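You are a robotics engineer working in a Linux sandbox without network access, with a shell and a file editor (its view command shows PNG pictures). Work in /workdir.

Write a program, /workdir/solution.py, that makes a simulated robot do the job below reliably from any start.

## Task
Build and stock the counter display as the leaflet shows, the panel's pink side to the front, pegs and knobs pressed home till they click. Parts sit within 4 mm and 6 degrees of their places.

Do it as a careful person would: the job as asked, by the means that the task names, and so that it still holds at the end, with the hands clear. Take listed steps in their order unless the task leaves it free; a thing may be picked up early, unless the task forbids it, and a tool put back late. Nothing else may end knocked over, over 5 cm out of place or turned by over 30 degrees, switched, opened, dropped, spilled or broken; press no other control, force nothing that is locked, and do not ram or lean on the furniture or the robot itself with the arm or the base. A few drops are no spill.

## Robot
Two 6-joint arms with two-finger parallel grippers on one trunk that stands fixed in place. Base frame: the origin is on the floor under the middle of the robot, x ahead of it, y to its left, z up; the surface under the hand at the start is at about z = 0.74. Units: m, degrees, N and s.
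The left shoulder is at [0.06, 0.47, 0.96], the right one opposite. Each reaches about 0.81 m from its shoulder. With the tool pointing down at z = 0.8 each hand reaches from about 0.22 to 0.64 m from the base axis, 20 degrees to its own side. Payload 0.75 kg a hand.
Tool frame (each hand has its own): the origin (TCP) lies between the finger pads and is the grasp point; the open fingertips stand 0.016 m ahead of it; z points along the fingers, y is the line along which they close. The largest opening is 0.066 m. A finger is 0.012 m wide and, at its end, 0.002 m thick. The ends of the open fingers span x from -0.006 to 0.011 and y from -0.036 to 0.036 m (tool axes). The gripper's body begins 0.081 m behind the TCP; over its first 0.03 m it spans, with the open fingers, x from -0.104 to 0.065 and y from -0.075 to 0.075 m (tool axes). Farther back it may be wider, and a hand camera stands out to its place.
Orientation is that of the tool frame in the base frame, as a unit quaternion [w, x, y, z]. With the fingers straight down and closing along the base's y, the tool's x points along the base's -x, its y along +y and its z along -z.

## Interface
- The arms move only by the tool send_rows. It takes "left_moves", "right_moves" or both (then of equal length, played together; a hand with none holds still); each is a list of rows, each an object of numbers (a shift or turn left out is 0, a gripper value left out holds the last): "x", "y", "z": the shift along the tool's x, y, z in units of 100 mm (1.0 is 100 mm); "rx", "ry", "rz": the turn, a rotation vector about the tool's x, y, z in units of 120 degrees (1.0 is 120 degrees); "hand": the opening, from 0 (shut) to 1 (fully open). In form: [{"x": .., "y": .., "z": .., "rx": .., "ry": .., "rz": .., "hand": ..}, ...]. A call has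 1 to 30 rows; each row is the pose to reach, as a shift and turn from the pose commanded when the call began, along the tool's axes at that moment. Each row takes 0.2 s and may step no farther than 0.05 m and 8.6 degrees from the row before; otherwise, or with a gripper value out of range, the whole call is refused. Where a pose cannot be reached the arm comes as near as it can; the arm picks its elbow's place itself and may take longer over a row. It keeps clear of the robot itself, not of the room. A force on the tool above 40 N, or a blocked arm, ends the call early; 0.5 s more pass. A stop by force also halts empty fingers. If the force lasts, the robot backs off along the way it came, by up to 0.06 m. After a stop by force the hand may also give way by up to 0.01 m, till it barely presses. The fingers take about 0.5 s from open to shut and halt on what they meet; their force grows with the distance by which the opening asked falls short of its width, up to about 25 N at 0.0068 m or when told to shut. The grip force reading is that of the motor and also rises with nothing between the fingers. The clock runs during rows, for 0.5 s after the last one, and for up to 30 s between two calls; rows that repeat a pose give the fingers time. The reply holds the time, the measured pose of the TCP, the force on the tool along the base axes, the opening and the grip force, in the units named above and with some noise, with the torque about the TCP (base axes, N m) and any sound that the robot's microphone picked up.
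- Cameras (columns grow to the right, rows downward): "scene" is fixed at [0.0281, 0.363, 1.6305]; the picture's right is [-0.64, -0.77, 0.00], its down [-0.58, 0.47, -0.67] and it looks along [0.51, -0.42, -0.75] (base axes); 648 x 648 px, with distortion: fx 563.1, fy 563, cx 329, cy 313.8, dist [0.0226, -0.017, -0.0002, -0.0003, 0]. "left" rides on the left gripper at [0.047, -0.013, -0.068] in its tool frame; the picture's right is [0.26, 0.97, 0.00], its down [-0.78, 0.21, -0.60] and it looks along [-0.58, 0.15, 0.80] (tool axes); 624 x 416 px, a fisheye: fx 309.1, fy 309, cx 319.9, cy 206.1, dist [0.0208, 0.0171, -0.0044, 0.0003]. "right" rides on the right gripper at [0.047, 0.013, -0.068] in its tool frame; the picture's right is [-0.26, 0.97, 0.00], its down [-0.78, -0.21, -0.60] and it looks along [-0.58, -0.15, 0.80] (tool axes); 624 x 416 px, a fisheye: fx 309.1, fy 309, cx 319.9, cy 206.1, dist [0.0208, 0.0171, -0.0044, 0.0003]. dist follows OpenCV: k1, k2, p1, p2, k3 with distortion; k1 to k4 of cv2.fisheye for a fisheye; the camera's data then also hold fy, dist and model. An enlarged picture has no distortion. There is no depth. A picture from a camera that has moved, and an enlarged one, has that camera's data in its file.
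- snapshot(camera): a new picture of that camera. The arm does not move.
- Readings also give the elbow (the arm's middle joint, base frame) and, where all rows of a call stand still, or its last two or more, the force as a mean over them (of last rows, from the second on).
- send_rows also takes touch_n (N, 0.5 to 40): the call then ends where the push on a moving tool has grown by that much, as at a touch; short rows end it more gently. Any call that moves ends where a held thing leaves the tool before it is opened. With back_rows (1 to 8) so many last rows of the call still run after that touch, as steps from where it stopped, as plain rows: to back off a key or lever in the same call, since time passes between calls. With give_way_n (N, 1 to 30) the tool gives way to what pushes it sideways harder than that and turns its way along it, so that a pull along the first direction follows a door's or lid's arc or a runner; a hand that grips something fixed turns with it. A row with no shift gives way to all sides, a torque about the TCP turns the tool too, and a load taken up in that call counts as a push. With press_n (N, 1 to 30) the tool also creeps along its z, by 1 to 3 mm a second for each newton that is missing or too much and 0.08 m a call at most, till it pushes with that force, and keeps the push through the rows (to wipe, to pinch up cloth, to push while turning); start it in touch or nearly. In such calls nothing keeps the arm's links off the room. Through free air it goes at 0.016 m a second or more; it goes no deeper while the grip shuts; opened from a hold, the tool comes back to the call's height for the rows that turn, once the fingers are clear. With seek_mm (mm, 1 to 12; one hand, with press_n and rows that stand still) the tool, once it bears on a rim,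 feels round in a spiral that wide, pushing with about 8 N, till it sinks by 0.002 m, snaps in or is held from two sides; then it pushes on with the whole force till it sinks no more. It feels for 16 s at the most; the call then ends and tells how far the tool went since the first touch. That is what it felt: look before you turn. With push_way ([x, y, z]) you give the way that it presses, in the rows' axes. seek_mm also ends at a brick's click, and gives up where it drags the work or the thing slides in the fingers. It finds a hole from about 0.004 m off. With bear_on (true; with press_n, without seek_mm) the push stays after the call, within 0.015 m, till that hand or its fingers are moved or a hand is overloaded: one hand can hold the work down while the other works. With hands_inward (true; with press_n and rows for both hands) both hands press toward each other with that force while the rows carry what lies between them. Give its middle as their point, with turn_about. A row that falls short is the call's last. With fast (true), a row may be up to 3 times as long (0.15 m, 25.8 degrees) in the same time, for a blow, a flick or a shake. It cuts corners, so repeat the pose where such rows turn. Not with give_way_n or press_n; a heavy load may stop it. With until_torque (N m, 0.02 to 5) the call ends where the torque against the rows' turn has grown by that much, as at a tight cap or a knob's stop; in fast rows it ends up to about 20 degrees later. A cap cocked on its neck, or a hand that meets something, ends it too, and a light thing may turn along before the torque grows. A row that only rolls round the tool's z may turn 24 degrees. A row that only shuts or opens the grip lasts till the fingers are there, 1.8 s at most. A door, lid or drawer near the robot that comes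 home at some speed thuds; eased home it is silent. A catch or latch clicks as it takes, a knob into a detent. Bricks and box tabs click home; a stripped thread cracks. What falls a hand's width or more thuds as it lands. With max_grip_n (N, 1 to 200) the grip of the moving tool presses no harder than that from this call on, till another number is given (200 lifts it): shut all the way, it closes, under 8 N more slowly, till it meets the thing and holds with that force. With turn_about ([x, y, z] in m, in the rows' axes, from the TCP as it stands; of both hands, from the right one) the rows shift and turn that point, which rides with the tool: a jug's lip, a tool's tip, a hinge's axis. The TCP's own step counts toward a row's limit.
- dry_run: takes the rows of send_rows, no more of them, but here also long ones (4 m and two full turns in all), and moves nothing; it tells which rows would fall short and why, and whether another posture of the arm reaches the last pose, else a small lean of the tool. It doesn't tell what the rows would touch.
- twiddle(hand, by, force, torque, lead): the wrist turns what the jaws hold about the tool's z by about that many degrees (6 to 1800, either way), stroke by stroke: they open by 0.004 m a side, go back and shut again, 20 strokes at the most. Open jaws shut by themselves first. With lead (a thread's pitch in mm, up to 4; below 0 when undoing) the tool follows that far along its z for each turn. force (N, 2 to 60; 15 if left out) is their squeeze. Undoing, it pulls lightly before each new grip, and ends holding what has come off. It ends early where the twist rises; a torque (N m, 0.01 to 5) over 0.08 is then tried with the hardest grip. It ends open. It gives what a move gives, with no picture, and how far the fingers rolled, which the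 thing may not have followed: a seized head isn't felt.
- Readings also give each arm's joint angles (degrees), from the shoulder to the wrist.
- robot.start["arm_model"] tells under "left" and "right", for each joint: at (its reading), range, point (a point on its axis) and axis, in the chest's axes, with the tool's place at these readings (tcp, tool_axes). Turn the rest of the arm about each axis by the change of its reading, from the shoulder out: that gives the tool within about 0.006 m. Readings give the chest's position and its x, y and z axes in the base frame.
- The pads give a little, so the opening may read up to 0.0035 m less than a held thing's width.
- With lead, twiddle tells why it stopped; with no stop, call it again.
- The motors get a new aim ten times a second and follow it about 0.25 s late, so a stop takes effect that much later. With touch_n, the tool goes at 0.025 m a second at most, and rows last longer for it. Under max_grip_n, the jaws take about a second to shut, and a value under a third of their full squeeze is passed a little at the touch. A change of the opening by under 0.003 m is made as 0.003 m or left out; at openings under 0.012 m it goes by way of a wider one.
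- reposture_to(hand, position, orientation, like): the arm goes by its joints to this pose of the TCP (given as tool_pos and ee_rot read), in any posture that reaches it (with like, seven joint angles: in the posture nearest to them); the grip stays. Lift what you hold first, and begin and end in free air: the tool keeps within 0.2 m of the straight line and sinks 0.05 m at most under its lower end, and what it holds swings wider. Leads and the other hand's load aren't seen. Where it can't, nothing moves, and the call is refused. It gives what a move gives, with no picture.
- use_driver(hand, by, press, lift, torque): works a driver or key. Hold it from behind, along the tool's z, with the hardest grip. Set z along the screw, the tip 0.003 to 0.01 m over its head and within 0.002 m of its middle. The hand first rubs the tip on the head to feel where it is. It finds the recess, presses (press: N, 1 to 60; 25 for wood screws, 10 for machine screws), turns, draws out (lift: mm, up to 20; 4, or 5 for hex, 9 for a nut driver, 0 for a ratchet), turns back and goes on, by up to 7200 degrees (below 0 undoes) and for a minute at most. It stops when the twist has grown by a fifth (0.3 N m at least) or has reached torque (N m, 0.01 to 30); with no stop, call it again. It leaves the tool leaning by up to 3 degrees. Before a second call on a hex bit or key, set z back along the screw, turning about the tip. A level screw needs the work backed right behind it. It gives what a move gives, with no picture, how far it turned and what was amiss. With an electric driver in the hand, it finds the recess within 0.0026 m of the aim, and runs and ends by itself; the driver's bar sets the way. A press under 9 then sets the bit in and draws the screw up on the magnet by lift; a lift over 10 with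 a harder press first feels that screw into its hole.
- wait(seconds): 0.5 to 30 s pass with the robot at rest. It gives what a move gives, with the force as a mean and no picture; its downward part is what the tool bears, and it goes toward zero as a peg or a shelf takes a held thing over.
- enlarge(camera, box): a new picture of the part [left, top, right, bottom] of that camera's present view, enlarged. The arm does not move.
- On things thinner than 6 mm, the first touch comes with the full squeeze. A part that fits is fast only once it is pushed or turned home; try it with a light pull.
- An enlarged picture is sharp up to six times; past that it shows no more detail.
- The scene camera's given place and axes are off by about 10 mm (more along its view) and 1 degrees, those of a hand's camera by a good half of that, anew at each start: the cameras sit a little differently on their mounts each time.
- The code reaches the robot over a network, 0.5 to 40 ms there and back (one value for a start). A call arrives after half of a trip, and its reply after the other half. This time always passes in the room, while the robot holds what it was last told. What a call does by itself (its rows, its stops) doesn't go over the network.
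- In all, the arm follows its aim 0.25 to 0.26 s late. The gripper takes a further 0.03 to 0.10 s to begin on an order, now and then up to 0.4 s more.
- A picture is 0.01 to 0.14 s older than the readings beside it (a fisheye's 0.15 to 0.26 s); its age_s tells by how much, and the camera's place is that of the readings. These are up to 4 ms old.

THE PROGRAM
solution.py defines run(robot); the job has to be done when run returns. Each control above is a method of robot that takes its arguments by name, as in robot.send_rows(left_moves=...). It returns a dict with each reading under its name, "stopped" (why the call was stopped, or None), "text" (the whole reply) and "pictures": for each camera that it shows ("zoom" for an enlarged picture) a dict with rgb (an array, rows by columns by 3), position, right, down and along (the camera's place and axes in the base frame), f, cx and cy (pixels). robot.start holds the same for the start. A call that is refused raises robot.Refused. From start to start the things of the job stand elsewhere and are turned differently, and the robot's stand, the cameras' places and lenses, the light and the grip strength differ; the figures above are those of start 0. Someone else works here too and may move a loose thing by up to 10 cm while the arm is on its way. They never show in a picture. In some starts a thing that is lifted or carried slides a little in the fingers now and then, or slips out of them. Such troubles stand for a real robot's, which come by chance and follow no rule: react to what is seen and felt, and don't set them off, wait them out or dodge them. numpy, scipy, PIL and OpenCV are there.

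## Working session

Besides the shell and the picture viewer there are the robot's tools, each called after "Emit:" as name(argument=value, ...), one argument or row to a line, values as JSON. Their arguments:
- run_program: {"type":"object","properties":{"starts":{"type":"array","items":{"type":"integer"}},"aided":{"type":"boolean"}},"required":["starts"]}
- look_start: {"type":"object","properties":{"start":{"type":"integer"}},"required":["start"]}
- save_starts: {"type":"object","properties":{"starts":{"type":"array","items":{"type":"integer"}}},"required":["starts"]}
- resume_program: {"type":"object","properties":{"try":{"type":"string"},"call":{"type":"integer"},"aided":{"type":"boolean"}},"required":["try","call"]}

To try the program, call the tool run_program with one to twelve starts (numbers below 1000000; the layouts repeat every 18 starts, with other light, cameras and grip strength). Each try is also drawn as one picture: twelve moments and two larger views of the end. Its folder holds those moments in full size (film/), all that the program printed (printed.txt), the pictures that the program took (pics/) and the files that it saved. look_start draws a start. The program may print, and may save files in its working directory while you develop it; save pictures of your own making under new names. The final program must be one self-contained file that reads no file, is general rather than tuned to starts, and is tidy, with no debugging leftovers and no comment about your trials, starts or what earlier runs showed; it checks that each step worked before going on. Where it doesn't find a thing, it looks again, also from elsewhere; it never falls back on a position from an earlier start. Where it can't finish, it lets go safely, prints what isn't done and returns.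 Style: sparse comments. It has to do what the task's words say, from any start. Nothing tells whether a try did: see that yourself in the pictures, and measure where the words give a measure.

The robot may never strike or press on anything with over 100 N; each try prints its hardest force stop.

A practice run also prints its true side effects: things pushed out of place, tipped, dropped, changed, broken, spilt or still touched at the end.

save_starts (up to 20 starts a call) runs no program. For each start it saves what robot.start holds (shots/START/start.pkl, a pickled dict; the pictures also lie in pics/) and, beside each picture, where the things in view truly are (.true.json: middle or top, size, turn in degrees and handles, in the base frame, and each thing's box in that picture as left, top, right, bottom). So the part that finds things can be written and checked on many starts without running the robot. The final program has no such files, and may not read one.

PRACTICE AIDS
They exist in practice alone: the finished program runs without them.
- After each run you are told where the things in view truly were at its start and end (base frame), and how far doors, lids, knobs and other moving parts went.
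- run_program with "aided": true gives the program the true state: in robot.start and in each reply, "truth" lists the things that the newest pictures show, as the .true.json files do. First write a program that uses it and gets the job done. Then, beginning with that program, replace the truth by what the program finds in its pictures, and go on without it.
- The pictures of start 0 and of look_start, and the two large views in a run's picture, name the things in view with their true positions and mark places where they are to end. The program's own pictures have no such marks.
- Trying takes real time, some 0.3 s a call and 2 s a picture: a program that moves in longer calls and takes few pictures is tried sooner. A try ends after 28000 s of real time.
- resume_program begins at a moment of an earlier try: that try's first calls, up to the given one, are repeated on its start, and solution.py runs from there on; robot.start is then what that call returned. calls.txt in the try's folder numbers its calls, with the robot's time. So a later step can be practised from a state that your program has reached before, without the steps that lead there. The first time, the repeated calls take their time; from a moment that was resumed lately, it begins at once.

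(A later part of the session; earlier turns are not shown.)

Emit:
run_program(
  starts=[104,105,106,107,108,109,110,111,112,113,114,115],
)

```text
start 104: the program ran to its end; ended at 2513 s after 1206 calls; force stops 14, the hardest at 40 N; side effects: none; picture: runs/077_start104/film.png
truly, at the start (base frame, m): display base middle [0.579, -0.111, 0.757], turned -82.0 degrees; grooved post middle [0.555, 0.28, 0.854], turned -180.0 degrees; grooved post middle [0.555, 0.21, 0.854], turned -180.0 degrees; pink peg panel middle [0.746, 0.2, 0.81], turned -90.0 degrees; header sign middle [0.695, 0.2, 0.769], turned -90.0 degrees; red hair tie card middle [0.625, -0.442, 0.784], turned -90.0 degrees; yellow hair tie card middle [0.565, -0.358, 0.784], turned -90.0 degrees; blue hair tie card middle [0.625, -0.358, 0.784], turned -90.0 degrees; purple hair tie card middle [0.565, -0.442, 0.784], turned -90.0 degrees; black elastics tub middle [0.321, -0.28, 0.761], turned 92.0 degrees; orange elastics tub middle [0.714, -0.351, 0.761], turned -6.0 degrees; green elastics tub middle [0.338, 0.09, 0.761], turned 44.0 degrees; pink post knob middle [0.466, 0.296, 0.755], turned -70.0 degrees; pink post knob middle [0.589, 0.118, 0.752], turned 162.0 degrees; display peg middle [0.466, -0.331, 0.761], turned -90.0 degrees; display peg middle [0.466, -0.377, 0.761], turned -90.0 degrees
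truly, at the end (base frame, m): display base middle [0.337, 0.02, 0.757], turned -89.0 degrees; grooved post middle [0.381, 0.163, 0.859], turned -89.0 degrees; grooved post middle [0.388, -0.121, 0.858], turned 91.0 degrees; pink peg panel middle [0.385, 0.022, 0.84], turned -89.0 degrees; header sign middle [0.649, 0.196, 0.742], turned -92.0 degrees; red hair tie card middle [0.353, 0.115, 0.858], turned -88.0 degrees; yellow hair tie card middle [0.357, 0.053, 0.857], turned -87.0 degrees; blue hair tie card middle [0.358, -0.009, 0.857], turned -88.0 degrees; purple hair tie card middle [0.358, -0.071, 0.858], turned -88.0 degrees; black elastics tub middle [0.28, -0.295, 0.761], turned -39.0 degrees; orange elastics tub middle [0.714, -0.351, 0.761], turned -6.0 degrees; green elastics tub middle [0.334, 0.263, 0.761], turned -30.0 degrees; pink post knob middle [0.466, 0.296, 0.755], turned -70.0 degrees; pink post knob middle [0.434, 0.364, 0.752], turned -121.0 degrees; display peg middle [0.357, 0.115, 0.888], turned -88.0 degrees; display peg middle [0.36, -0.009, 0.887], turned -88.0 degrees
FAILED header lib.Trouble: given up after 6 tries
False

start 105: the program ran to its end; ended at 1913 s after 986 calls; force stops 1, the hardest at 40 N; side effects: none; picture: runs/077_start105/film.png
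truly, at the start (base frame, m): display base middle [0.585, -0.077, 0.757], turned -89.0 degrees; grooved post middle [0.555, 0.28, 0.854], turned -180.0 degrees; grooved post middle [0.555, 0.21, 0.854], turned -180.0 degrees; pink peg panel middle [0.746, 0.2, 0.81], turned -90.0 degrees; header sign middle [0.695, 0.2, 0.769], turned -90.0 degrees; red hair tie card middle [0.625, -0.442, 0.784], turned -90.0 degrees; yellow hair tie card middle [0.565, -0.358, 0.784], turned -90.0 degrees; blue hair tie card middle [0.625, -0.358, 0.784], turned -90.0 degrees; purple hair tie card middle [0.565, -0.442, 0.784], turned -90.0 degrees; black elastics tub middle [0.37, 0.037, 0.761], turned -49.0 degrees; orange elastics tub middle [0.366, -0.358, 0.761], turned 14.0 degrees; green elastics tub middle [0.373, -0.049, 0.761], turned 169.0 degrees; pink post knob middle [0.45, 0.326, 0.752], turned 81.0 degrees; pink post knob middle [0.443, 0.246, 0.76], turned -62.0 degrees; display peg middle [0.466, -0.331, 0.761], turned -90.0 degrees; display peg middle [0.466, -0.377, 0.761], turned -90.0 degrees
truly, at the end (base frame, m): display base middle [0.328, 0.011, 0.757], turned -90.0 degrees; grooved post middle [0.376, 0.153, 0.859], turned -90.0 degrees; grooved post middle [0.376, -0.131, 0.858], turned 89.0 degrees; pink peg panel middle [0.376, 0.012, 0.84], turned -90.0 degrees; header sign middle [0.376, 0.011, 0.931], turned -90.0 degrees; red hair tie card middle [0.348, 0.105, 0.857], turned -89.0 degrees; yellow hair tie card middle [0.347, 0.043, 0.857], turned -89.0 degrees; blue hair tie card middle [0.348, -0.019, 0.857], turned -89.0 degrees; purple hair tie card middle [0.349, -0.081, 0.857], turned -89.0 degrees; black elastics tub middle [0.289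, 0.085, 0.783], turned 77.0 degrees; orange elastics tub middle [0.289, 0.01, 0.783], turned 66.0 degrees; green elastics tub middle [0.288, -0.063, 0.783], turned -48.0 degrees; pink post knob middle [0.376, 0.156, 0.973], turned 114.0 degrees; pink post knob middle [0.376, -0.134, 0.973], turned -35.0 degrees; display peg middle [0.351, 0.105, 0.887], turned -89.0 degrees; display peg middle [0.351, 0.043, 0.887], turned -88.0 degrees
True

start 106: the program ran to its end; ended at 2134 s after 1075 calls; force stops 10, the hardest at 40 N; side effects: none; picture: runs/077_start106/film.png
truly, at the start (base frame, m): display base middle [0.557, -0.015, 0.757], turned -89.0 degrees; grooved post middle [0.555, 0.33, 0.854], turned -180.0 degrees; grooved post middle [0.555, 0.26, 0.854], turned -180.0 degrees; pink peg panel middle [0.746, 0.25, 0.81], turned -90.0 degrees; header sign middle [0.695, 0.25, 0.769], turned -90.0 degrees; red hair tie card middle [0.625, -0.392, 0.784], turned -90.0 degrees; yellow hair tie card middle [0.565, -0.308, 0.784], turned -90.0 degrees; blue hair tie card middle [0.625, -0.308, 0.784], turned -90.0 degrees; purple hair tie card middle [0.565, -0.392, 0.784], turned -90.0 degrees; black elastics tub middle [0.428, 0.07, 0.761], turned -54.0 degrees; orange elastics tub middle [0.351, 0.0, 0.761], turned 4.0 degrees; green elastics tub middle [0.345, -0.297, 0.761], turned -43.0 degrees; pink post knob middle [0.446, 0.381, 0.752], turned -178.0 degrees; pink post knob middle [0.456, 0.18, 0.752], turned -132.0 degrees; display peg middle [0.466, -0.281, 0.761], turned -90.0 degrees; display peg middle [0.466, -0.327, 0.761], turned -90.0 degrees
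truly, at the end (base frame, m): display base middle [0.342, 0.01, 0.757], turned -89.0 degrees; grooved post middle [0.388, 0.153, 0.859], turned -89.0 degrees; grooved post middle [0.392, -0.131, 0.858], turned 91.0 degrees; pink peg panel middle [0.39, 0.012, 0.84], turned -89.0 degrees; header sign middle [0.389, 0.01, 0.931], turned -89.0 degrees; red hair tie card middle [0.36, 0.105, 0.857], turned -88.0 degrees; yellow hair tie card middle [0.362, 0.043, 0.858], turned -88.0 degrees; blue hair tie card middle [0.363, -0.02, 0.858], turned -88.0 degrees; purple hair tie card middle [0.365, -0.081, 0.857], turned -88.0 degrees; black elastics tub middle [0.3, 0.083, 0.783], turned 135.0 degrees; orange elastics tub middle [0.302, 0.008, 0.783], turned -84.0 degrees; green elastics tub middle [0.304, -0.065, 0.783], turned 9.0 degrees; pink post knob middle [0.388, 0.156, 0.973], turned -86.0 degrees; pink post knob middle [0.392, -0.134, 0.973], turned -74.0 degrees; display peg middle [0.363, 0.105, 0.887], turned -88.0 degrees; display peg middle [0.364, 0.043, 0.888], turned -89.0 degrees
True

start 107: the program ran to its end; ended at 2150 s after 1032 calls; force stops 5, the hardest at 40 N; side effects: none; picture: runs/077_start107/film.png
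truly, at the start (base frame, m): display base middle [0.581, -0.085, 0.757], turned -90.0 degrees; grooved post middle [0.555, 0.28, 0.854], turned -180.0 degrees; grooved post middle [0.555, 0.21, 0.854], turned -180.0 degrees; pink peg panel middle [0.746, 0.2, 0.81], turned -90.0 degrees; header sign middle [0.695, 0.2, 0.769], turned -90.0 degrees; red hair tie card middle [0.625, -0.442, 0.784], turned -90.0 degrees; yellow hair tie card middle [0.565, -0.358, 0.784], turned -90.0 degrees; blue hair tie card middle [0.625, -0.358, 0.784], turned -90.0 degrees; purple hair tie card middle [0.565, -0.442, 0.784], turned -90.0 degrees; black elastics tub middle [0.723, -0.232, 0.761], turned -128.0 degrees; orange elastics tub middle [0.36, -0.066, 0.761], turned -84.0 degrees; green elastics tub middle [0.376, 0.312, 0.761], turned 134.0 degrees; pink post knob middle [0.46, 0.248, 0.76], turned -90.0 degrees; pink post knob middle [0.444, 0.078, 0.752], turned 52.0 degrees; display peg middle [0.466, -0.331, 0.761], turned -90.0 degrees; display peg middle [0.466, -0.377, 0.761], turned -90.0 degrees
truly, at the end (base frame, m): display base middle [0.332, 0.013, 0.757], turned -93.0 degrees; grooved post middle [0.387, 0.152, 0.859], turned -93.0 degrees; grooved post middle [0.373, -0.131, 0.858], turned 87.0 degrees; pink peg panel middle [0.38, 0.012, 0.84], turned -93.0 degrees; header sign middle [0.38, 0.009, 0.931], turned -93.0 degrees; red hair tie card middle [0.356, 0.106, 0.857], turned -93.0 degrees; yellow hair tie card middle [0.354, 0.044, 0.858], turned -93.0 degrees; blue hair tie card middle [0.352, -0.018, 0.857], turned -92.0 degrees; purple hair tie card middle [0.347, -0.08, 0.857], turned -92.0 degrees; black elastics tub middle [0.295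, 0.091, 0.783], turned -121.0 degrees; orange elastics tub middle [0.293, 0.016, 0.783], turned 19.0 degrees; green elastics tub middle [0.287, -0.06, 0.783], turned 101.0 degrees; pink post knob middle [0.387, 0.155, 0.973], turned -44.0 degrees; pink post knob middle [0.373, -0.134, 0.973], turned 175.0 degrees; display peg middle [0.359, 0.106, 0.887], turned 45.0 degrees; display peg middle [0.356, 0.044, 0.888], turned -92.0 degrees
True

start 108: the program ran to its end; ended at 2124 s after 1036 calls; force stops 4, the hardest at 40 N; side effects: none; picture: runs/077_start108/film.png
truly, at the start (base frame, m): display base middle [0.605, -0.134, 0.757], turned -91.0 degrees; grooved post middle [0.555, 0.28, 0.854], turned -180.0 degrees; grooved post middle [0.555, 0.21, 0.854], turned -180.0 degrees; pink peg panel middle [0.746, 0.2, 0.81], turned -90.0 degrees; header sign middle [0.695, 0.2, 0.769], turned -90.0 degrees; red hair tie card middle [0.625, -0.442, 0.784], turned -90.0 degrees; yellow hair tie card middle [0.565, -0.358, 0.784], turned -90.0 degrees; blue hair tie card middle [0.625, -0.358, 0.784], turned -90.0 degrees; purple hair tie card middle [0.565, -0.442, 0.784], turned -90.0 degrees; black elastics tub middle [0.466, 0.053, 0.761], turned 86.0 degrees; orange elastics tub middle [0.322, -0.303, 0.761], turned 94.0 degrees; green elastics tub middle [0.43, -0.168, 0.761], turned 79.0 degrees; pink post knob middle [0.505, 0.294, 0.752], turned -87.0 degrees; pink post knob middle [0.532, 0.142, 0.754], turned 82.0 degrees; display peg middle [0.466, -0.331, 0.761], turned -90.0 degrees; display peg middle [0.466, -0.377, 0.761], turned -90.0 degrees
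truly, at the end (base frame, m): display base middle [0.333, 0.021, 0.757], turned -88.0 degrees; grooved post middle [0.376, 0.164, 0.859], turned -88.0 degrees; grooved post middle [0.386, -0.12, 0.858], turned 92.0 degrees; pink peg panel middle [0.381, 0.024, 0.84], turned -88.0 degrees; header sign middle [0.381, 0.022, 0.931], turned -88.0 degrees; red hair tie card middle [0.35, 0.116, 0.858], turned -87.0 degrees; yellow hair tie card middle [0.352, 0.054, 0.858], turned -87.0 degrees; blue hair tie card middle [0.354, -0.008, 0.858], turned -87.0 degrees; purple hair tie card middle [0.357, -0.07, 0.857], turned -88.0 degrees; black elastics tub middle [0.29, 0.094, 0.783], turned 97.0 degrees; orange elastics tub middle [0.292, 0.019, 0.783], turned -174.0 degrees; green elastics tub middle [0.296, -0.057, 0.783], turned 109.0 degrees; pink post knob middle [0.376, 0.167, 0.973], turned -126.0 degrees; pink post knob middle [0.386, -0.123, 0.973], turned -88.0 degrees; display peg middle [0.353, 0.116, 0.888], turned -87.0 degrees; display peg middle [0.355, 0.054, 0.888], turned -87.0 degrees
True

start 109: the program ran to its end; ended at 2039 s after 1027 calls; force stops 0; side effects: none; picture: runs/077_start109/film.png
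truly, at the start (base frame, m): display base middle [0.576, -0.11, 0.757], turned -88.0 degrees; grooved post middle [0.555, 0.28, 0.854], turned -180.0 degrees; grooved post middle [0.555, 0.21, 0.854], turned -180.0 degrees; pink peg panel middle [0.746, 0.2, 0.81], turned -90.0 degrees; header sign middle [0.695, 0.2, 0.769], turned -90.0 degrees; red hair tie card middle [0.625, -0.442, 0.784], turned -90.0 degrees; yellow hair tie card middle [0.565, -0.358, 0.784], turned -90.0 degrees; blue hair tie card middle [0.625, -0.358, 0.784], turned -90.0 degrees; purple hair tie card middle [0.565, -0.442, 0.784], turned -90.0 degrees; black elastics tub middle [0.281, -0.275, 0.761], turned -179.0 degrees; orange elastics tub middle [0.363, -0.17, 0.761], turned -69.0 degrees; green elastics tub middle [0.403, -0.005, 0.761], turned -31.0 degrees; pink post knob middle [0.475, 0.348, 0.754], turned -40.0 degrees; pink post knob middle [0.522, 0.101, 0.752], turned 23.0 degrees; display peg middle [0.466, -0.331, 0.761], turned -90.0 degrees; display peg middle [0.466, -0.377, 0.761], turned -90.0 degrees
truly, at the end (base frame, m): display base middle [0.344, 0.006, 0.757], turned -88.0 degrees; grooved post middle [0.387, 0.15, 0.859], turned -88.0 degrees; grooved post middle [0.397, -0.134, 0.858], turned 92.0 degrees; pink peg panel middle [0.391, 0.01, 0.84], turned -88.0 degrees; header sign middle [0.391, 0.007, 0.931], turned -88.0 degrees; red hair tie card middle [0.36, 0.102, 0.857], turned -88.0 degrees; yellow hair tie card middle [0.363, 0.04, 0.857], turned -87.0 degrees; blue hair tie card middle [0.364, -0.023, 0.856], turned -87.0 degrees; purple hair tie card middle [0.367, -0.084, 0.857], turned -88.0 degrees; black elastics tub middle [0.301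, 0.081, 0.783], turned 13.0 degrees; orange elastics tub middle [0.304, 0.005, 0.783], turned 105.0 degrees; green elastics tub middle [0.306, -0.07, 0.783], turned -155.0 degrees; pink post knob middle [0.386, 0.153, 0.973], turned 57.0 degrees; pink post knob middle [0.397, -0.137, 0.973], turned -83.0 degrees; display peg middle [0.363, 0.102, 0.887], turned -86.0 degrees; display peg middle [0.365, 0.04, 0.887], turned -86.0 degrees
True

start 110: the program ran to its end; ended at 2175 s after 1085 calls; force stops 1, the hardest at 40 N; side effects: none; picture: runs/077_start110/film.png
truly, at the start (base frame, m): display base middle [0.587, -0.096, 0.757], turned 92.0 degrees; grooved post middle [0.555, 0.28, 0.854], turned -180.0 degrees; grooved post middle [0.555, 0.21, 0.854], turned -180.0 degrees; pink peg panel middle [0.746, 0.2, 0.81], turned -90.0 degrees; header sign middle [0.695, 0.2, 0.769], turned -90.0 degrees; red hair tie card middle [0.625, -0.442, 0.784], turned -90.0 degrees; yellow hair tie card middle [0.565, -0.358, 0.784], turned -90.0 degrees; blue hair tie card middle [0.625, -0.358, 0.784], turned -90.0 degrees; purple hair tie card middle [0.565, -0.442, 0.784], turned -90.0 degrees; black elastics tub middle [0.367, -0.21, 0.761], turned 113.0 degrees; orange elastics tub middle [0.333, -0.005, 0.761], turned -173.0 degrees; green elastics tub middle [0.455, 0.006, 0.761], turned -105.0 degrees; pink post knob middle [0.461, 0.35, 0.752], turned -140.0 degrees; pink post knob middle [0.457, 0.2, 0.76], turned -107.0 degrees; display peg middle [0.466, -0.331, 0.761], turned -90.0 degrees; display peg middle [0.466, -0.377, 0.761], turned -90.0 degrees
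truly, at the end (base frame, m): display base middle [0.337, 0.008, 0.757], turned -90.0 degrees; grooved post middle [0.385, 0.151, 0.859], turned -90.0 degrees; grooved post middle [0.385, -0.134, 0.858], turned 90.0 degrees; pink peg panel middle [0.384, 0.01, 0.84], turned -90.0 degrees; header sign middle [0.384, 0.009, 0.931], turned -90.0 degrees; red hair tie card middle [0.353, 0.103, 0.857], turned -88.0 degrees; yellow hair tie card middle [0.356, 0.041, 0.858], turned -89.0 degrees; blue hair tie card middle [0.357, -0.022, 0.857], turned -89.0 degrees; purple hair tie card middle [0.356, -0.083, 0.858], turned -89.0 degrees; black elastics tub middle [0.297, 0.084, 0.783], turned 62.0 degrees; orange elastics tub middle [0.297, 0.008, 0.783], turned -62.0 degrees; green elastics tub middle [0.296, -0.066, 0.783], turned -75.0 degrees; pink post knob middle [0.384, 0.154, 0.973], turned -170.0 degrees; pink post knob middle [0.385, -0.137, 0.973], turned 44.0 degrees; display peg middle [0.359, 0.103, 0.887], turned -56.0 degrees; display peg middle [0.359, 0.041, 0.888], turned -89.0 degrees
True

start 111: the program ran to its end; ended at 2126 s after 1053 calls; force stops 0; side effects: none; picture: runs/077_start111/film.png
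truly, at the start (base frame, m): display base middle [0.566, -0.106, 0.757], turned -87.0 degrees; grooved post middle [0.555, 0.28, 0.854], turned -180.0 degrees; grooved post middle [0.555, 0.21, 0.854], turned -180.0 degrees; pink peg panel middle [0.746, 0.2, 0.81], turned -90.0 degrees; header sign middle [0.695, 0.2, 0.769], turned -90.0 degrees; red hair tie card middle [0.625, -0.442, 0.784], turned -90.0 degrees; yellow hair tie card middle [0.565, -0.358, 0.784], turned -90.0 degrees; blue hair tie card middle [0.625, -0.358, 0.784], turned -90.0 degrees; purple hair tie card middle [0.565, -0.442, 0.784], turned -90.0 degrees; black elastics tub middle [0.41, -0.153, 0.761], turned 78.0 degrees; orange elastics tub middle [0.589, 0.129, 0.761], turned -105.0 degrees; green elastics tub middle [0.328, -0.154, 0.761], turned -139.0 degrees; pink post knob middle [0.46, 0.248, 0.76], turned -90.0 degrees; pink post knob middle [0.361, 0.002, 0.752], turned 44.0 degrees; display peg middle [0.466, -0.331, 0.761], turned -90.0 degrees; display peg middle [0.466, -0.377, 0.761], turned -90.0 degrees
truly, at the end (base frame, m): display base middle [0.344, 0.011, 0.757], turned -87.0 degrees; grooved post middle [0.383, 0.155, 0.859], turned -88.0 degrees; grooved post middle [0.399, -0.129, 0.858], turned 93.0 degrees; pink peg panel middle [0.391, 0.013, 0.84], turned -87.0 degrees; header sign middle [0.391, 0.012, 0.931], turned -87.0 degrees; red hair tie card middle [0.36, 0.104, 0.857], turned -86.0 degrees; yellow hair tie card middle [0.36, 0.043, 0.857], turned -86.0 degrees; blue hair tie card middle [0.365, -0.019, 0.857], turned -86.0 degrees; purple hair tie card middle [0.369, -0.082, 0.857], turned -85.0 degrees; black elastics tub middle [0.3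, 0.085, 0.783], turned 50.0 degrees; orange elastics tub middle [0.304, 0.008, 0.783], turned 51.0 degrees; green elastics tub middle [0.308, -0.066, 0.783], turned 73.0 degrees; pink post knob middle [0.399, -0.132, 0.973], turned 51.0 degrees; display peg middle [0.361, 0.104, 0.887], turned -85.0 degrees; display peg middle [0.364, 0.042, 0.887], turned -76.0 degrees; display peg middle [0.368, -0.02, 0.888], turned -86.0 degrees
True

start 112: the program ran to its end; ended at 2200 s after 1080 calls; force stops 5, the hardest at 40 N; side effects: none; picture: runs/077_start112/film.png
truly, at the start (base frame, m): display base middle [0.416, -0.096, 0.757], turned 19.0 degrees; grooved post middle [0.555, 0.28, 0.854], turned -180.0 degrees; grooved post middle [0.555, 0.21, 0.854], turned -180.0 degrees; pink peg panel middle [0.746, 0.2, 0.81], turned -90.0 degrees; header sign middle [0.695, 0.2, 0.769], turned -90.0 degrees; red hair tie card middle [0.625, -0.442, 0.784], turned -90.0 degrees; yellow hair tie card middle [0.565, -0.358, 0.784], turned -90.0 degrees; blue hair tie card middle [0.625, -0.358, 0.784], turned -90.0 degrees; purple hair tie card middle [0.565, -0.442, 0.784], turned -90.0 degrees; black elastics tub middle [0.659, -0.135, 0.761], turned -161.0 degrees; orange elastics tub middle [0.388, 0.1, 0.761], turned 110.0 degrees; green elastics tub middle [0.541, 0.079, 0.761], turned -23.0 degrees; pink post knob middle [0.479, 0.28, 0.756], turned -3.0 degrees; pink post knob middle [0.45, 0.069, 0.752], turned -13.0 degrees; display peg middle [0.466, -0.331, 0.761], turned -90.0 degrees; display peg middle [0.466, -0.377, 0.761], turned -90.0 degrees
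truly, at the end (base frame, m): display base middle [0.346, 0.012, 0.757], turned -86.0 degrees; grooved post middle [0.384, 0.157, 0.859], turned -86.0 degrees; grooved post middle [0.405, -0.126, 0.858], turned 94.0 degrees; pink peg panel middle [0.394, 0.017, 0.84], turned -86.0 degrees; header sign middle [0.394, 0.015, 0.931], turned -86.0 degrees; red hair tie card middle [0.358, 0.108, 0.857], turned -84.0 degrees; yellow hair tie card middle [0.365, 0.045, 0.857], turned -85.0 degrees; blue hair tie card middle [0.368, -0.016, 0.857], turned -85.0 degrees; purple hair tie card middle [0.374, -0.078, 0.857], turned -86.0 degrees; black elastics tub middle [0.301, 0.084, 0.783], turned 34.0 degrees; orange elastics tub middle [0.307, 0.007, 0.783], turned -80.0 degrees; green elastics tub middle [0.313, -0.067, 0.783], turned -144.0 degrees; pink post knob middle [0.383, 0.16, 0.973], turned -46.0 degrees; pink post knob middle [0.405, -0.129, 0.973], turned -115.0 degrees; display peg middle [0.362, 0.108, 0.887], turned -82.0 degrees; display peg middle [0.367, 0.046, 0.887], turned -85.0 degrees
True

start 113: the program ran to its end; ended at 2164 s after 1108 calls; force stops 3, the hardest at 40 N; side effects: none; picture: runs/077_start113/film.png
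truly, at the start (base frame, m): display base middle [0.585, -0.051, 0.757], turned -91.0 degrees; grooved post middle [0.555, 0.28, 0.854], turned -180.0 degrees; grooved post middle [0.555, 0.21, 0.854], turned -180.0 degrees; pink peg panel middle [0.746, 0.2, 0.81], turned -90.0 degrees; header sign middle [0.695, 0.2, 0.769], turned -90.0 degrees; red hair tie card middle [0.625, -0.442, 0.784], turned -90.0 degrees; yellow hair tie card middle [0.565, -0.358, 0.784], turned -90.0 degrees; blue hair tie card middle [0.625, -0.358, 0.784], turned -90.0 degrees; purple hair tie card middle [0.565, -0.442, 0.784], turned -90.0 degrees; black elastics tub middle [0.337, 0.014, 0.761], turned 135.0 degrees; orange elastics tub middle [0.682, -0.354, 0.761], turned 120.0 degrees; green elastics tub middle [0.339, 0.193, 0.761], turned 75.0 degrees; pink post knob middle [0.444, 0.238, 0.76], turned 45.0 degrees; pink post knob middle [0.416, 0.014, 0.752], turned 173.0 degrees; display peg middle [0.466, -0.331, 0.761], turned -90.0 degrees; display peg middle [0.466, -0.377, 0.761], turned -90.0 degrees
truly, at the end (base frame, m): display base middle [0.341, 0.006, 0.757], turned -91.0 degrees; grooved post middle [0.39, 0.148, 0.859], turned -91.0 degrees; grooved post middle [0.388, -0.136, 0.858], turned 90.0 degrees; pink peg panel middle [0.389, 0.006, 0.84], turned -90.0 degrees; header sign middle [0.389, 0.005, 0.931], turned -90.0 degrees; red hair tie card middle [0.363, 0.1, 0.858], turned -90.0 degrees; yellow hair tie card middle [0.362, 0.038, 0.858], turned -90.0 degrees; blue hair tie card middle [0.36, -0.025, 0.857], turned -89.0 degrees; purple hair tie card middle [0.361, -0.086, 0.857], turned -90.0 degrees; black elastics tub middle [0.303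, 0.082, 0.783], turned 64.0 degrees; orange elastics tub middle [0.301, 0.007, 0.783], turned 151.0 degrees; green elastics tub middle [0.301, -0.07, 0.783], turned -158.0 degrees; pink post knob middle [0.39, 0.151, 0.973], turned 35.0 degrees; pink post knob middle [0.388, -0.139, 0.973], turned -15.0 degrees; display peg middle [0.365, 0.1, 0.888], turned -90.0 degrees; display peg middle [0.364, 0.038, 0.888], turned -90.0 degrees
True

start 114: the program ran to its end; ended at 2049 s after 1028 calls; force stops 5, the hardest at 40 N; side effects: none; picture: runs/077_start114/film.png
truly, at the start (base frame, m): display base middle [0.577, -0.071, 0.757], turned 90.0 degrees; grooved post middle [0.555, 0.28, 0.854], turned -180.0 degrees; grooved post middle [0.555, 0.21, 0.854], turned -180.0 degrees; pink peg panel middle [0.746, 0.2, 0.81], turned -90.0 degrees; header sign middle [0.695, 0.2, 0.769], turned -90.0 degrees; red hair tie card middle [0.625, -0.442, 0.784], turned -90.0 degrees; yellow hair tie card middle [0.565, -0.358, 0.784], turned -90.0 degrees; blue hair tie card middle [0.625, -0.358, 0.784], turned -90.0 degrees; purple hair tie card middle [0.565, -0.442, 0.784], turned -90.0 degrees; black elastics tub middle [0.393, 0.206, 0.761], turned 9.0 degrees; orange elastics tub middle [0.376, -0.051, 0.761], turned 50.0 degrees; green elastics tub middle [0.393, 0.123, 0.761], turned -21.0 degrees; pink post knob middle [0.46, 0.248, 0.76], turned -90.0 degrees; pink post knob middle [0.427, 0.019, 0.752], turned 119.0 degrees; display peg middle [0.466, -0.331, 0.761], turned -90.0 degrees; display peg middle [0.466, -0.377, 0.761], turned -90.0 degrees
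truly, at the end (base frame, m): display base middle [0.34, 0.013, 0.757], turned -87.0 degrees; grooved post middle [0.382, 0.157, 0.859], turned -88.0 degrees; grooved post middle [0.395, -0.127, 0.858], turned 92.0 degrees; pink peg panel middle [0.388, 0.017, 0.84], turned -87.0 degrees; header sign middle [0.388, 0.015, 0.931], turned -87.0 degrees; red hair tie card middle [0.354, 0.108, 0.858], turned -86.0 degrees; yellow hair tie card middle [0.359, 0.047, 0.857], turned -87.0 degrees; blue hair tie card middle [0.363, -0.016, 0.857], turned -87.0 degrees; purple hair tie card middle [0.364, -0.077, 0.857], turned -87.0 degrees; black elastics tub middle [0.297, 0.086, 0.783], turned -59.0 degrees; orange elastics tub middle [0.3, 0.011, 0.783], turned -96.0 degrees; green elastics tub middle [0.305, -0.064, 0.783], turned 71.0 degrees; pink post knob middle [0.381, 0.16, 0.973], turned -119.0 degrees; pink post knob middle [0.395, -0.13, 0.973], turned -108.0 degrees; display peg middle [0.359, 0.109, 0.888], turned 72.0 degrees; display peg middle [0.362, 0.047, 0.887], turned -86.0 degrees
True

start 115: the program ran to its end; ended at 1649 s after 769 calls; force stops 6, the hardest at 40 N; side effects: none; picture: runs/077_start115/film.png
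truly, at the start (base frame, m): display base middle [0.593, -0.124, 0.757], turned -93.0 degrees; grooved post middle [0.555, 0.28, 0.854], turned -180.0 degrees; grooved post middle [0.555, 0.21, 0.854], turned -180.0 degrees; pink peg panel middle [0.746, 0.2, 0.81], turned -90.0 degrees; header sign middle [0.695, 0.2, 0.769], turned -90.0 degrees; red hair tie card middle [0.625, -0.442, 0.784], turned -90.0 degrees; yellow hair tie card middle [0.565, -0.358, 0.784], turned -90.0 degrees; blue hair tie card middle [0.625, -0.358, 0.784], turned -90.0 degrees; purple hair tie card middle [0.565, -0.442, 0.784], turned -90.0 degrees; black elastics tub middle [0.414, -0.186, 0.761], turned -135.0 degrees; orange elastics tub middle [0.426, -0.077, 0.761], turned 47.0 degrees; green elastics tub middle [0.57, 0.105, 0.761], turned 68.0 degrees; pink post knob middle [0.457, 0.252, 0.76], turned -91.0 degrees; pink post knob middle [0.457, 0.198, 0.76], turned -93.0 degrees; display peg middle [0.466, -0.331, 0.761], turned -90.0 degrees; display peg middle [0.466, -0.377, 0.761], turned -90.0 degrees
truly, at the end (base frame, m): display base middle [0.339, 0.008, 0.757], turned -89.0 degrees; grooved post middle [0.385, 0.151, 0.858], turned -89.0 degrees; grooved post middle [0.39, -0.133, 0.858], turned 91.0 degrees; pink peg panel middle [0.754, 0.2, 0.81], turned -90.0 degrees; header sign middle [0.695, 0.2, 0.769], turned -90.0 degrees; red hair tie card middle [0.625, -0.442, 0.784], turned -90.0 degrees; yellow hair tie card middle [0.565, -0.358, 0.784], turned -90.0 degrees; blue hair tie card middle [0.625, -0.358, 0.784], turned -90.0 degrees; purple hair tie card middle [0.565, -0.442, 0.784], turned -90.0 degrees; black elastics tub middle [0.258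, -0.28, 0.761], turned 142.0 degrees; orange elastics tub middle [0.282, -0.361, 0.761], turned 60.0 degrees; pink post knob middle [0.457, 0.252, 0.76], turned -91.0 degrees; pink post knob middle [0.381, 0.258, 0.752], turned -141.0 degrees; display peg middle [0.466, -0.331, 0.761], turned -90.0 degrees; display peg middle [0.466, -0.377, 0.761], turned -90.0 degrees; display peg middle [0.466, -0.423, 0.761], turned -90.0 degrees
FAILED panel lib.Trouble: given up after 6 tries
False
```

```bash
cd /workdir; ./st 077 12 | cut -c1-170
```

```text
== runs/077_start104 False | STEP header t=1634.5 09:50:03 calls 1206
   placingthebase: no way to hold the knob
   placingthebase: no way to hold the knob
   placingthebase: the fingers missed the base
   peg4: the fingers missed the peg
   header: the header did not come up
   header: the header is not where it was
   header: missing: ['header']
   header: missing: ['header']
   header: missing: ['header']
   header: missing: ['header']
   header: missing: ['header']
   header: not found: header
   header: missing: ['header']
   header: missing: ['header']
   header: missing: ['header']
   header: missing: ['header']
   header: missing: ['header']
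   header: not found: header
   header: missing: ['header']
   header: missing: ['header']
   header: missing: ['header']
   header: missing: ['header']
   header: missing: ['header']
   header: not found: header
   header: missing: ['header']
   header: missing: ['header']
   header: missing: ['header']
   header: missing: ['header']
   header: missing: ['header']
   header: not found: header
   header: lib.Trouble: given up after 6 tries
#112 {'right': 2} [0.5443, -0.0344, 0.7933] F[16.2, 17.8, 1.5] w0.044 g0.9 stops so far: 1, the hardest at 40 N stopped in row 2 (right hand): the force on the tool passe
#118 {'right': 8} [0.534, -0.0389, 0.7858] F[12.7, 15.0, 5.6] w0.0348 g0.1 stops so far: 2, the hardest at 40 N stopped in row 4 (right hand): the force on the tool passe
#290 {'left': 1} [0.7254, 0.1918, 0.8773] F[-7.4, 1.1, -0.7] w0.0096 g32.6 stops so far: 3, the hardest at 40 N stopped in row 1 (left hand): the force on the tool passed
#291 {'left': 1} [0.7242, 0.1918, 0.8773] F[-6.4, 2.0, -0.6] w0.0092 g32.9 stops so far: 4, the hardest at 40 N stopped in row 1 (left hand): the force on the tool passed
#292 {'left': 1} [0.7237, 0.1921, 0.8764] F[-7.7, 2.1, 0.6] w0.0092 g33.0 stops so far: 5, the hardest at 40 N stopped in row 1 (left hand): the force on the tool passed 
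#296 {'left': 1} [0.7236, 0.1923, 0.8793] F[-12.7, 4.7, 0.5] w0.0088 g33.5 stops so far: 6, the hardest at 40 N stopped in row 1 (left hand): the force on the tool passed
#299 {'left': 1} [0.7213, 0.1943, 0.8805] F[-7.3, 0.9, -0.3] w0.0084 g32.9 stops so far: 7, the hardest at 40 N stopped in row 1 (left hand): the force on the tool passed
#300 {'left': 2} [0.7181, 0.1943, 0.8815] F[-17.9, 6.0, -0.8] w0.008 g32.6 stops so far: 8, the hardest at 40 N stopped in row 2 (left hand): the force on the tool passed
#301 {'left': 2} [0.7198, 0.1963, 0.8989] F[-27.0, 8.2, -1.8] w0.004 g33.1 stops so far: 9, the hardest at 40 N stopped in row 2 (left hand): the force on the tool passed
#807 {'left': 1} [0.6817, 0.2203, 0.7839] F[-10.9, 3.6, 2.4] w0.006 g33.6 stops so far: 10, the hardest at 40 N stopped in row 1 (left hand): the force on the tool passed
#821 {'left': 1} [0.6806, 0.2183, 0.7912] F[-15.8, 5.4, 2.7] w0.0056 g33.2 stops so far: 11, the hardest at 40 N stopped in row 1 (left hand): the force on the tool passe
#827 {'left': 1} [0.6805, 0.2184, 0.7928] F[-0.8, 2.0, 2.4] w0.0056 g32.7 stops so far: 12, the hardest at 40 N stopped in row 1 (left hand): the force on the tool passed
== runs/077_start105 True | STEP drawingback t=1906.1 09:52:58 calls 986
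#243 {'left': 1} [0.7338, 0.2005, 0.8831] F[11.5, -2.9, 0.8] w0.0104 g30.7 head pan, tilt: [-5.5, 50.1] stops so far: 1, the hardest at 40 N stopped in row 1 (left hand):
== runs/077_start106 True | STEP drawingback t=2126.9 09:59:05 calls 1075
   leftknob: the knob is not where it was
#786 {'left': 1} [0.6859, 0.2573, 0.7911] F[-9.4, 1.9, 0.7] w0.0051 g33.3 stops so far: 1, the hardest at 40 N stopped in row 1 (left hand): the force on the tool passed 
#792 {'left': 1} [0.6855, 0.2568, 0.7927] F[-10.6, 2.2, 1.3] w0.0051 g33.0 stops so far: 2, the hardest at 40 N stopped in row 1 (left hand): the force on the tool passed
#795 {'left': 1} [0.6862, 0.2543, 0.7996] F[-20.4, 4.8, 1.1] w0.0051 g33.6 stops so far: 3, the hardest at 40 N stopped in row 1 (left hand): the force on the tool passed
#799 {'left': 1} [0.6851, 0.2553, 0.8021] F[-22.7, 4.0, 0.2] w0.0048 g33.2 stops so far: 4, the hardest at 40 N stopped in row 1 (left hand): the force on the tool passed
#800 {'left': 2} [0.6839, 0.255, 0.7996] F[-18.0, 2.4, 0.4] w0.0045 g32.8 stops so far: 5, the hardest at 40 N stopped in row 2 (left hand): the force on the tool passed 
#801 {'left': 2} [0.6846, 0.2551, 0.7989] F[-17.0, 3.1, 0.1] w0.0048 g32.9 stops so far: 6, the hardest at 40 N stopped in row 2 (left hand): the force on the tool passed
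#806 {'left': 1} [0.6849, 0.2558, 0.8034] F[-23.0, 5.4, 1.7] w0.0048 g33.0 stops so far: 7, the hardest at 40 N stopped in row 1 (left hand): the force on the tool passed
#807 {'left': 2} [0.6845, 0.2559, 0.803] F[-20.7, 4.4, 0.2] w0.0048 g33.4 stops so far: 8, the hardest at 40 N stopped in row 2 (left hand): the force on the tool passed 
#808 {'left': 2} [0.6834, 0.256, 0.801] F[-19.9, 5.0, 0.9] w0.0045 g33.4 stops so far: 9, the hardest at 40 N stopped in row 2 (left hand): the force on the tool passed i
#810 {'left': 1} [0.6854, 0.2556, 0.8028] F[-21.7, 5.9, 0.7] w0.0051 g33.0 stops so far: 10, the hardest at 40 N stopped in row 1 (left hand): the force on the tool passe
== runs/077_start107 True | STEP drawingback t=2142.2 09:59:21 calls 1032
   placingthebase: the orange tub is not where it was
   makingready: the knob is not where it was
#120 {'right': 7} [0.2862, -0.0087, 0.7774] F[0.0, 5.4, 0.5] w0.0131 g31.8 stops so far: 1, the hardest at 40 N stopped in row 4 (right hand): the force on the tool passe
#774 {'left': 1} [0.6872, 0.2189, 0.8078] F[-14.9, 4.8, 2.0] w0.0054 g31.6 stops so far: 2, the hardest at 40 N stopped in row 1 (left hand): the force on the tool passed
#779 {'left': 1} [0.6863, 0.2193, 0.8076] F[-30.7, 7.9, 0.1] w0.0051 g32.4 stops so far: 3, the hardest at 40 N stopped in row 1 (left hand): the force on the tool passed
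#780 {'left': 1} [0.6856, 0.2195, 0.8069] F[-28.4, 7.1, 0.9] w0.0051 g32.0 stops so far: 4, the hardest at 40 N stopped in row 1 (left hand): the force on the tool passed
#781 {'left': 2} [0.6868, 0.2194, 0.8068] F[-29.2, 7.3, 0.6] w0.0054 g31.7 stops so far: 5, the hardest at 40 N stopped in row 2 (left hand): the force on the tool passed
== runs/077_start108 True | STEP drawingback t=2116.5 10:02:59 calls 1036
#769 {'left': 1} [0.6842, 0.224, 0.7922] F[-4.0, 2.6, 2.2] w0.0057 g33.1 stops so far: 1, the hardest at 40 N stopped in row 1 (left hand): the force on the tool passed i
#771 {'left': 1} [0.6843, 0.224, 0.7929] F[-2.2, 1.9, 1.7] w0.0059 g33.2 stops so far: 2, the hardest at 40 N stopped in row 1 (left hand): the force on the tool passed i
#775 {'left': 1} [0.6844, 0.2238, 0.794] F[-3.1, 3.2, 2.6] w0.0059 g32.7 stops so far: 3, the hardest at 40 N stopped in row 1 (left hand): the force on the tool passed i
#776 {'left': 2} [0.6841, 0.2238, 0.7935] F[-3.8, 2.8, 1.0] w0.0057 g32.6 stops so far: 4, the hardest at 40 N stopped in row 2 (left hand): the force on the tool passed 
== runs/077_start109 True | STEP drawingback t=2030.8 09:57:52 calls 1027
== runs/077_start110 True | STEP drawingback t=2167.4 09:58:54 calls 1085
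#310 {'left': 1} [0.738, 0.2132, 0.8897] F[13.8, -3.1, 0.6] w0.0102 g32.8 stops so far: 1, the hardest at 40 N stopped in row 1 (left hand): the force on the tool passed 
== runs/077_start111 True | STEP drawingback t=2119.3 09:58:39 calls 1053
== runs/077_start112 True | STEP drawingback t=2193.8 10:00:11 calls 1080
   orangetub: the orange tub is not where it was
#293 {'left': 1} [0.7297, 0.2009, 0.8878] F[12.2, -2.5, 2.2] w0.0088 g32.9 stops so far: 1, the hardest at 40 N stopped in row 1 (left hand): the force on the tool passed
#822 {'left': 1} [0.6861, 0.2182, 0.7943] F[-6.5, 1.9, 0.1] w0.005 g33.6 stops so far: 2, the hardest at 40 N stopped in row 1 (left hand): the force on the tool passed i
#826 {'left': 1} [0.6855, 0.2171, 0.7963] F[-5.9, 2.2, 1.1] w0.005 g33.1 stops so far: 3, the hardest at 40 N stopped in row 1 (left hand): the force on the tool passed i
#832 {'left': 1} [0.6854, 0.2166, 0.8036] F[4.6, 0.0, -0.4] w0.0047 g33.2 stops so far: 4, the hardest at 40 N stopped in row 1 (left hand): the force on the tool passed 
#834 {'left': 1} [0.6906, 0.2177, 0.8212] F[-11.7, 1.8, 2.2] w0.004 g33.6 stops so far: 5, the hardest at 40 N stopped in row 1 (left hand): the force on the tool passed 
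== runs/077_start113 True | STEP drawingback t=2156.9 09:59:30 calls 1108
   placingthebase: the green tub is not where it was
#311 {'left': 1} [0.7367, 0.2069, 0.8817] F[10.5, -1.8, 3.5] w0.0119 g21.1 stops so far: 1, the hardest at 40 N stopped in row 1 (left hand): the force on the tool passed
#318 {'left': 1} [0.7359, 0.2073, 0.8838] F[-4.6, 1.5, 0.0] w0.011 g20.7 stops so far: 2, the hardest at 40 N stopped in row 1 (left hand): the force on the tool passed i
#843 {'left': 1} [0.6887, 0.2322, 0.7954] F[-19.2, 2.8, -1.2] w0.0058 g20.9 stops so far: 3, the hardest at 40 N stopped in row 1 (left hand): the force on the tool passe
== runs/077_start114 True | STEP drawingback t=2041.6 09:57:23 calls 1028
#784 {'left': 1} [0.6852, 0.2251, 0.7978] F[-9.3, 2.8, 1.1] w0.0053 g27.4 stops so far: 1, the hardest at 40 N stopped in row 1 (left hand): the force on the tool passed 
#786 {'left': 1} [0.6854, 0.2248, 0.7996] F[-2.9, 1.4, 0.7] w0.0055 g28.1 stops so far: 2, the hardest at 40 N stopped in row 1 (left hand): the force on the tool passed 
#787 {'left': 1} [0.6846, 0.225, 0.7989] F[-6.3, 2.7, 0.3] w0.0053 g28.4 stops so far: 3, the hardest at 40 N stopped in row 1 (left hand): the force on the tool passed i
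#788 {'left': 2} [0.6848, 0.2256, 0.7977] F[-8.2, 2.1, 0.7] w0.0053 g27.7 stops so far: 4, the hardest at 40 N stopped in row 2 (left hand): the force on the tool passed 
#789 {'left': 2} [0.6868, 0.2248, 0.7999] F[12.9, -0.6, 0.4] w0.0059 g28.0 stops so far: 5, the hardest at 40 N stopped in row 2 (left hand): the force on the tool passed
== runs/077_start115 False | STEP panel t=642.7 09:30:11 calls 769
   panel: the panel is not where it was
   panel: missing: ['panel']
   panel: missing: ['panel']
   panel: missing: ['panel']
   panel: missing: ['panel']
   panel: missing: ['panel']
   panel: not found: panel
   panel: missing: ['panel']
   panel: missing: ['panel']
   panel: missing: ['panel']
   panel: missing: ['panel']
   panel: missing: ['panel']
   panel: not found: panel
   panel: missing: ['panel']
   panel: missing: ['panel']
   panel: missing: ['panel']
   panel: missing: ['panel']
   panel: missing: ['panel']
   panel: not found: panel
   panel: missing: ['panel']
   panel: missing: ['panel']
   panel: missing: ['panel']
   panel: missing: ['panel']
   panel: missing: ['panel']
   panel: not found: panel
   panel: missing: ['panel']
   panel: missing: ['panel']
   panel: missing: ['panel']
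   panel: missing: ['panel']
   panel: missing: ['panel']
   panel: not found: panel
   panel: lib.Trouble: given up after 6 tries
#307 {'left': 1} [0.7407, 0.2127, 0.8833] F[-11.4, 4.2, 1.0] w0.0112 g32.9 stops so far: 1, the hardest at 40 N stopped in row 1 (left hand): the force on the tool passed
#314 {'left': 1} [0.7339, 0.2118, 0.89] F[-20.2, 4.9, -0.9] w0.0093 g33.3 stops so far: 2, the hardest at 40 N stopped in row 1 (left hand): the force on the tool passed 
#315 {'left': 1} [0.7326, 0.212, 0.8875] F[-22.6, 5.5, -1.8] w0.009 g33.0 stops so far: 3, the hardest at 40 N stopped in row 1 (left hand): the force on the tool passed 
#317 {'left': 1} [0.7347, 0.2117, 0.8893] F[-16.7, 4.7, -1.2] w0.0093 g33.3 stops so far: 4, the hardest at 40 N stopped in row 1 (left hand): the force on the tool passe
#318 {'left': 2} [0.7334, 0.2118, 0.8863] F[-11.7, 3.6, -0.1] w0.0093 g32.7 stops so far: 5, the hardest at 40 N stopped in row 2 (left hand): the force on the tool passe
#322 {'left': 1} [0.7345, 0.2111, 0.8911] F[1.1, 2.4, 1.6] w0.0096 g32.9 stops so far: 6, the hardest at 40 N stopped in row 1 (left hand): the force on the tool passed i
#323 {'left': 2} [0.7414, 0.2152, 0.9362] F[-26.3, 5.6, -3.1] w0.0 g25.7 stops so far: 6, the hardest at 40 N stopped in row 2 (left hand): the held thing left the tool; 
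```

```bash
cd /workdir; ./l 077_start104 170 | grep -v "^#" | sed -n '/STEP header/,$p' | head -90
```

```text
STEP header t=1634.5 09:50:03
GRASP header left [-21.0 2.1 -10.2] z [0.56 0.31 -0.77] x [0.81 -0.00 0.59] -6.17
  > at header [0.4 0.9 0.8][-0.1 -0.4 -0.1] [15 68 37 31 55 91]
  > pull 1.9 0.0 [-1.5 0.1 0.5] 0.0064 [-10 1 -8]
  > pull 2.6 0.0 [-1.4 0.1 0.7] 0.0064 [-8 2 -10]
  > pull 3.4 0.0 [-1.0 0.0 1.1] 0.0064 [-18 6 -9]
  > pull 4.1 0.0 [-1.3 0.1 1.3] 0.0064 [22 -5 -11]
  > pull 4.9 0.0 [-1.0 -0.2 1.7] 0.0064 [-10 3 -11]
  > pull 5.7 0.0 [-1.5 0.1 1.8] 0.0064 [25 -5 -13]
  > pull 6.5 0.0 [-1.3 -0.1 2.2] 0.0064 [0 -1 -13]
  > pull 7.2 0.0 [-1.5 -0.5 2.4] 0.0064 [-7 2 -13]
  > pull 8.0 0.0 [-1.9 -0.2 2.6] 0.006 [28 -5 -11]
  > pull 8.8 0.0 [-2.1 -0.4 3.3] 0.006 [-11 4 2]
  > pull 9.4 0.0 [-1.6 -0.6 3.0] 0.0064 [10 -1 -11]
  > pull 10.5 0.0 [-1.5 -0.8 3.3] 0.0064 [16 -4 -13]
  > pull 11.2 0.0 [-1.3 -1.1 3.7] 0.0064 [-11 3 -13]
  > pull 11.9 0.0 [-1.1 -1.9 5.0] 0.0064 [0 -0 -13]
  > pull 12.3 0.0 [-1.4 -2.2 5.5] 0.0064 [18 -6 -15]
  > pull 12.9 0.0 [-1.7 -2.5 7.2] 0.0064 [-1 -1 -15]
  > pull 13.1 0.0 [-1.7 -2.8 8.1] 0.0064 [-2 -0 -16]
  > pull 13.6 0.0 [-1.9 -2.7 8.6] 0.006 [26 -8 -16]
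  > pull 13.6 0.0 [-2.1 -2.7 9.0] 0.006 [23 -7 -18]
  > pull 13.6 0.0 [-2.0 -2.7 9.3] 0.006 [24 -8 -17]
  > pull 13.6 0.0 [-2.0 -3.0 9.8] 0.006 [25 -9 -17]
  > pull 13.6 0.0 [-2.1 -3.0 10.1] 0.006 [23 -8 -17]
  > pull 13.6 0.0 [-2.1 -2.6 10.3] 0.006 [23 -8 -17]
  > pull 13.6 0.0 [-3.5 -2.8 10.8] 0.0056 [-16 5 3]
  > pull 13.6 0.0 [-3.3 -2.7 9.7] 0.0056 [16 -7 -14]
  > pull 13.6 0.0 [-3.1 -2.6 10.4] 0.0056 [27 -8 -14]
  > pull 13.6 0.0 [-2.8 -2.7 10.9] 0.0056 [15 -5 -16]
  > pull 13.6 0.0 [-2.6 -2.8 11.5] 0.0056 [27 -9 -16]
  > pull 13.6 0.0 [-2.5 -2.8 12.0] 0.0056 [25 -8 -16]
  > pull 13.6 0.0 [-3.6 -2.7 12.4] 0.0056 [-1 2 2]
  > pull 13.6 0.0 [-3.5 -2.8 11.9] 0.0056 [34 -10 -15]
  > pull 13.6 0.0 [-3.2 -2.8 12.4] 0.0056 [33 -9 -16]
  > pull 13.6 0.0 [-4.0 -2.7 13.2] 0.0052 [-2 2 1]
  > pull 13.6 0.0 [-3.5 -3.0 13.3] 0.0056 [27 -9 -16]
  > pull 13.6 0.0 [-3.2 -3.1 13.8] 0.0056 [12 -5 -16]
  > pull 13.6 0.0 [-3.0 -3.0 14.3] 0.0056 [3 -3 -16]
  > pull 13.6 0.0 [-3.2 -2.7 14.8] 0.0056 [5 -4 -14]
  > pull 13.6 0.0 [-3.0 -2.6 15.9] 0.0056 [24 -10 -16]
  > pull 13.6 0.0 [-2.8 -2.6 16.4] 0.0056 [19 -7 -16]
  > pull 13.6 0.0 [-2.8 -2.4 16.8] 0.0056 [31 -10 -16]
the header did not come up
GRASP header left [-0.5 2.5 -10.2] z [0.60 0.31 -0.74] x [-0.77 0.00 -0.63] -6.04
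the header is not where it was
missing: ['header']
missing: ['header']
  > calibrated left 0 0.999 [5.2 3.6 6.1][-0.5 -0.3 -0.1]
  > calibrated right 0 0.987 [-2.5 1.0 -11.8][0.2 0.3 -0.1]
missing: ['header']
  > calibrated left 0 1.0 [5.2 3.6 6.1][-0.5 -0.3 -0.1]
  > calibrated right 0 0.997 [-2.5 1.0 -11.8][0.2 0.3 -0.1]
missing: ['header']
  > calibrated left 0 0.994 [5.2 3.6 6.0][-0.5 -0.3 -0.1]
  > calibrated right 14 0.98 [-2.4 1.0 -11.8][0.2 0.3 -0.1]
missing: ['header']
not found: header
missing: ['header']
missing: ['header']
  > calibrated left 0 0.994 [5.2 3.6 6.0][-0.5 -0.3 -0.1]
  > calibrated right 0 0.988 [-2.4 1.0 -11.8][0.2 0.3 -0.1]
missing: ['header']
  > calibrated left 0 0.999 [5.2 3.6 6.0][-0.5 -0.3 -0.1]
  > calibrated right 0 0.997 [-2.4 1.0 -11.8][0.2 0.3 -0.1]
missing: ['header']
  > calibrated left 14 0.972 [5.2 3.6 6.0][-0.5 -0.3 -0.1]
  > calibrated right 14 0.981 [-2.4 1.0 -11.8][0.2 0.2 -0.1]
missing: ['header']
not found: header
missing: ['header']
missing: ['header']
  > calibrated left 0 0.997 [5.2 3.6 6.0][-0.5 -0.3 -0.1]
  > calibrated right 0 0.986 [-2.4 1.0 -11.8][0.2 0.2 -0.1]
missing: ['header']
  > calibrated left 14 0.98 [5.2 3.7 6.0][-0.5 -0.3 -0.1]
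  > calibrated right 0 1.0 [-2.4 1.0 -11.8][0.2 0.2 -0.1]
missing: ['header']
  > calibrated left 14 0.985 [5.2 3.7 6.0][-0.5 -0.3 -0.1]
  > calibrated right 0 0.994 [-2.4 1.0 -11.8][0.2 0.2 -0.1]
missing: ['header']
not found: header
missing: ['header']
missing: ['header']
  > calibrated left 0 0.994 [5.2 3.7 6.0][-0.5 -0.3 -0.1]
  > calibrated right 0 0.995 [-2.4 1.0 -11.8][0.2 0.2 -0.1]
missing: ['header']
  > calibrated left 0 0.999 [5.2 3.7 6.0][-0.5 -0.3 -0.1]
  > calibrated right 0 1.0 [-2.4 1.0 -11.8][0.2 0.2 -0.1]
missing: ['header']
```

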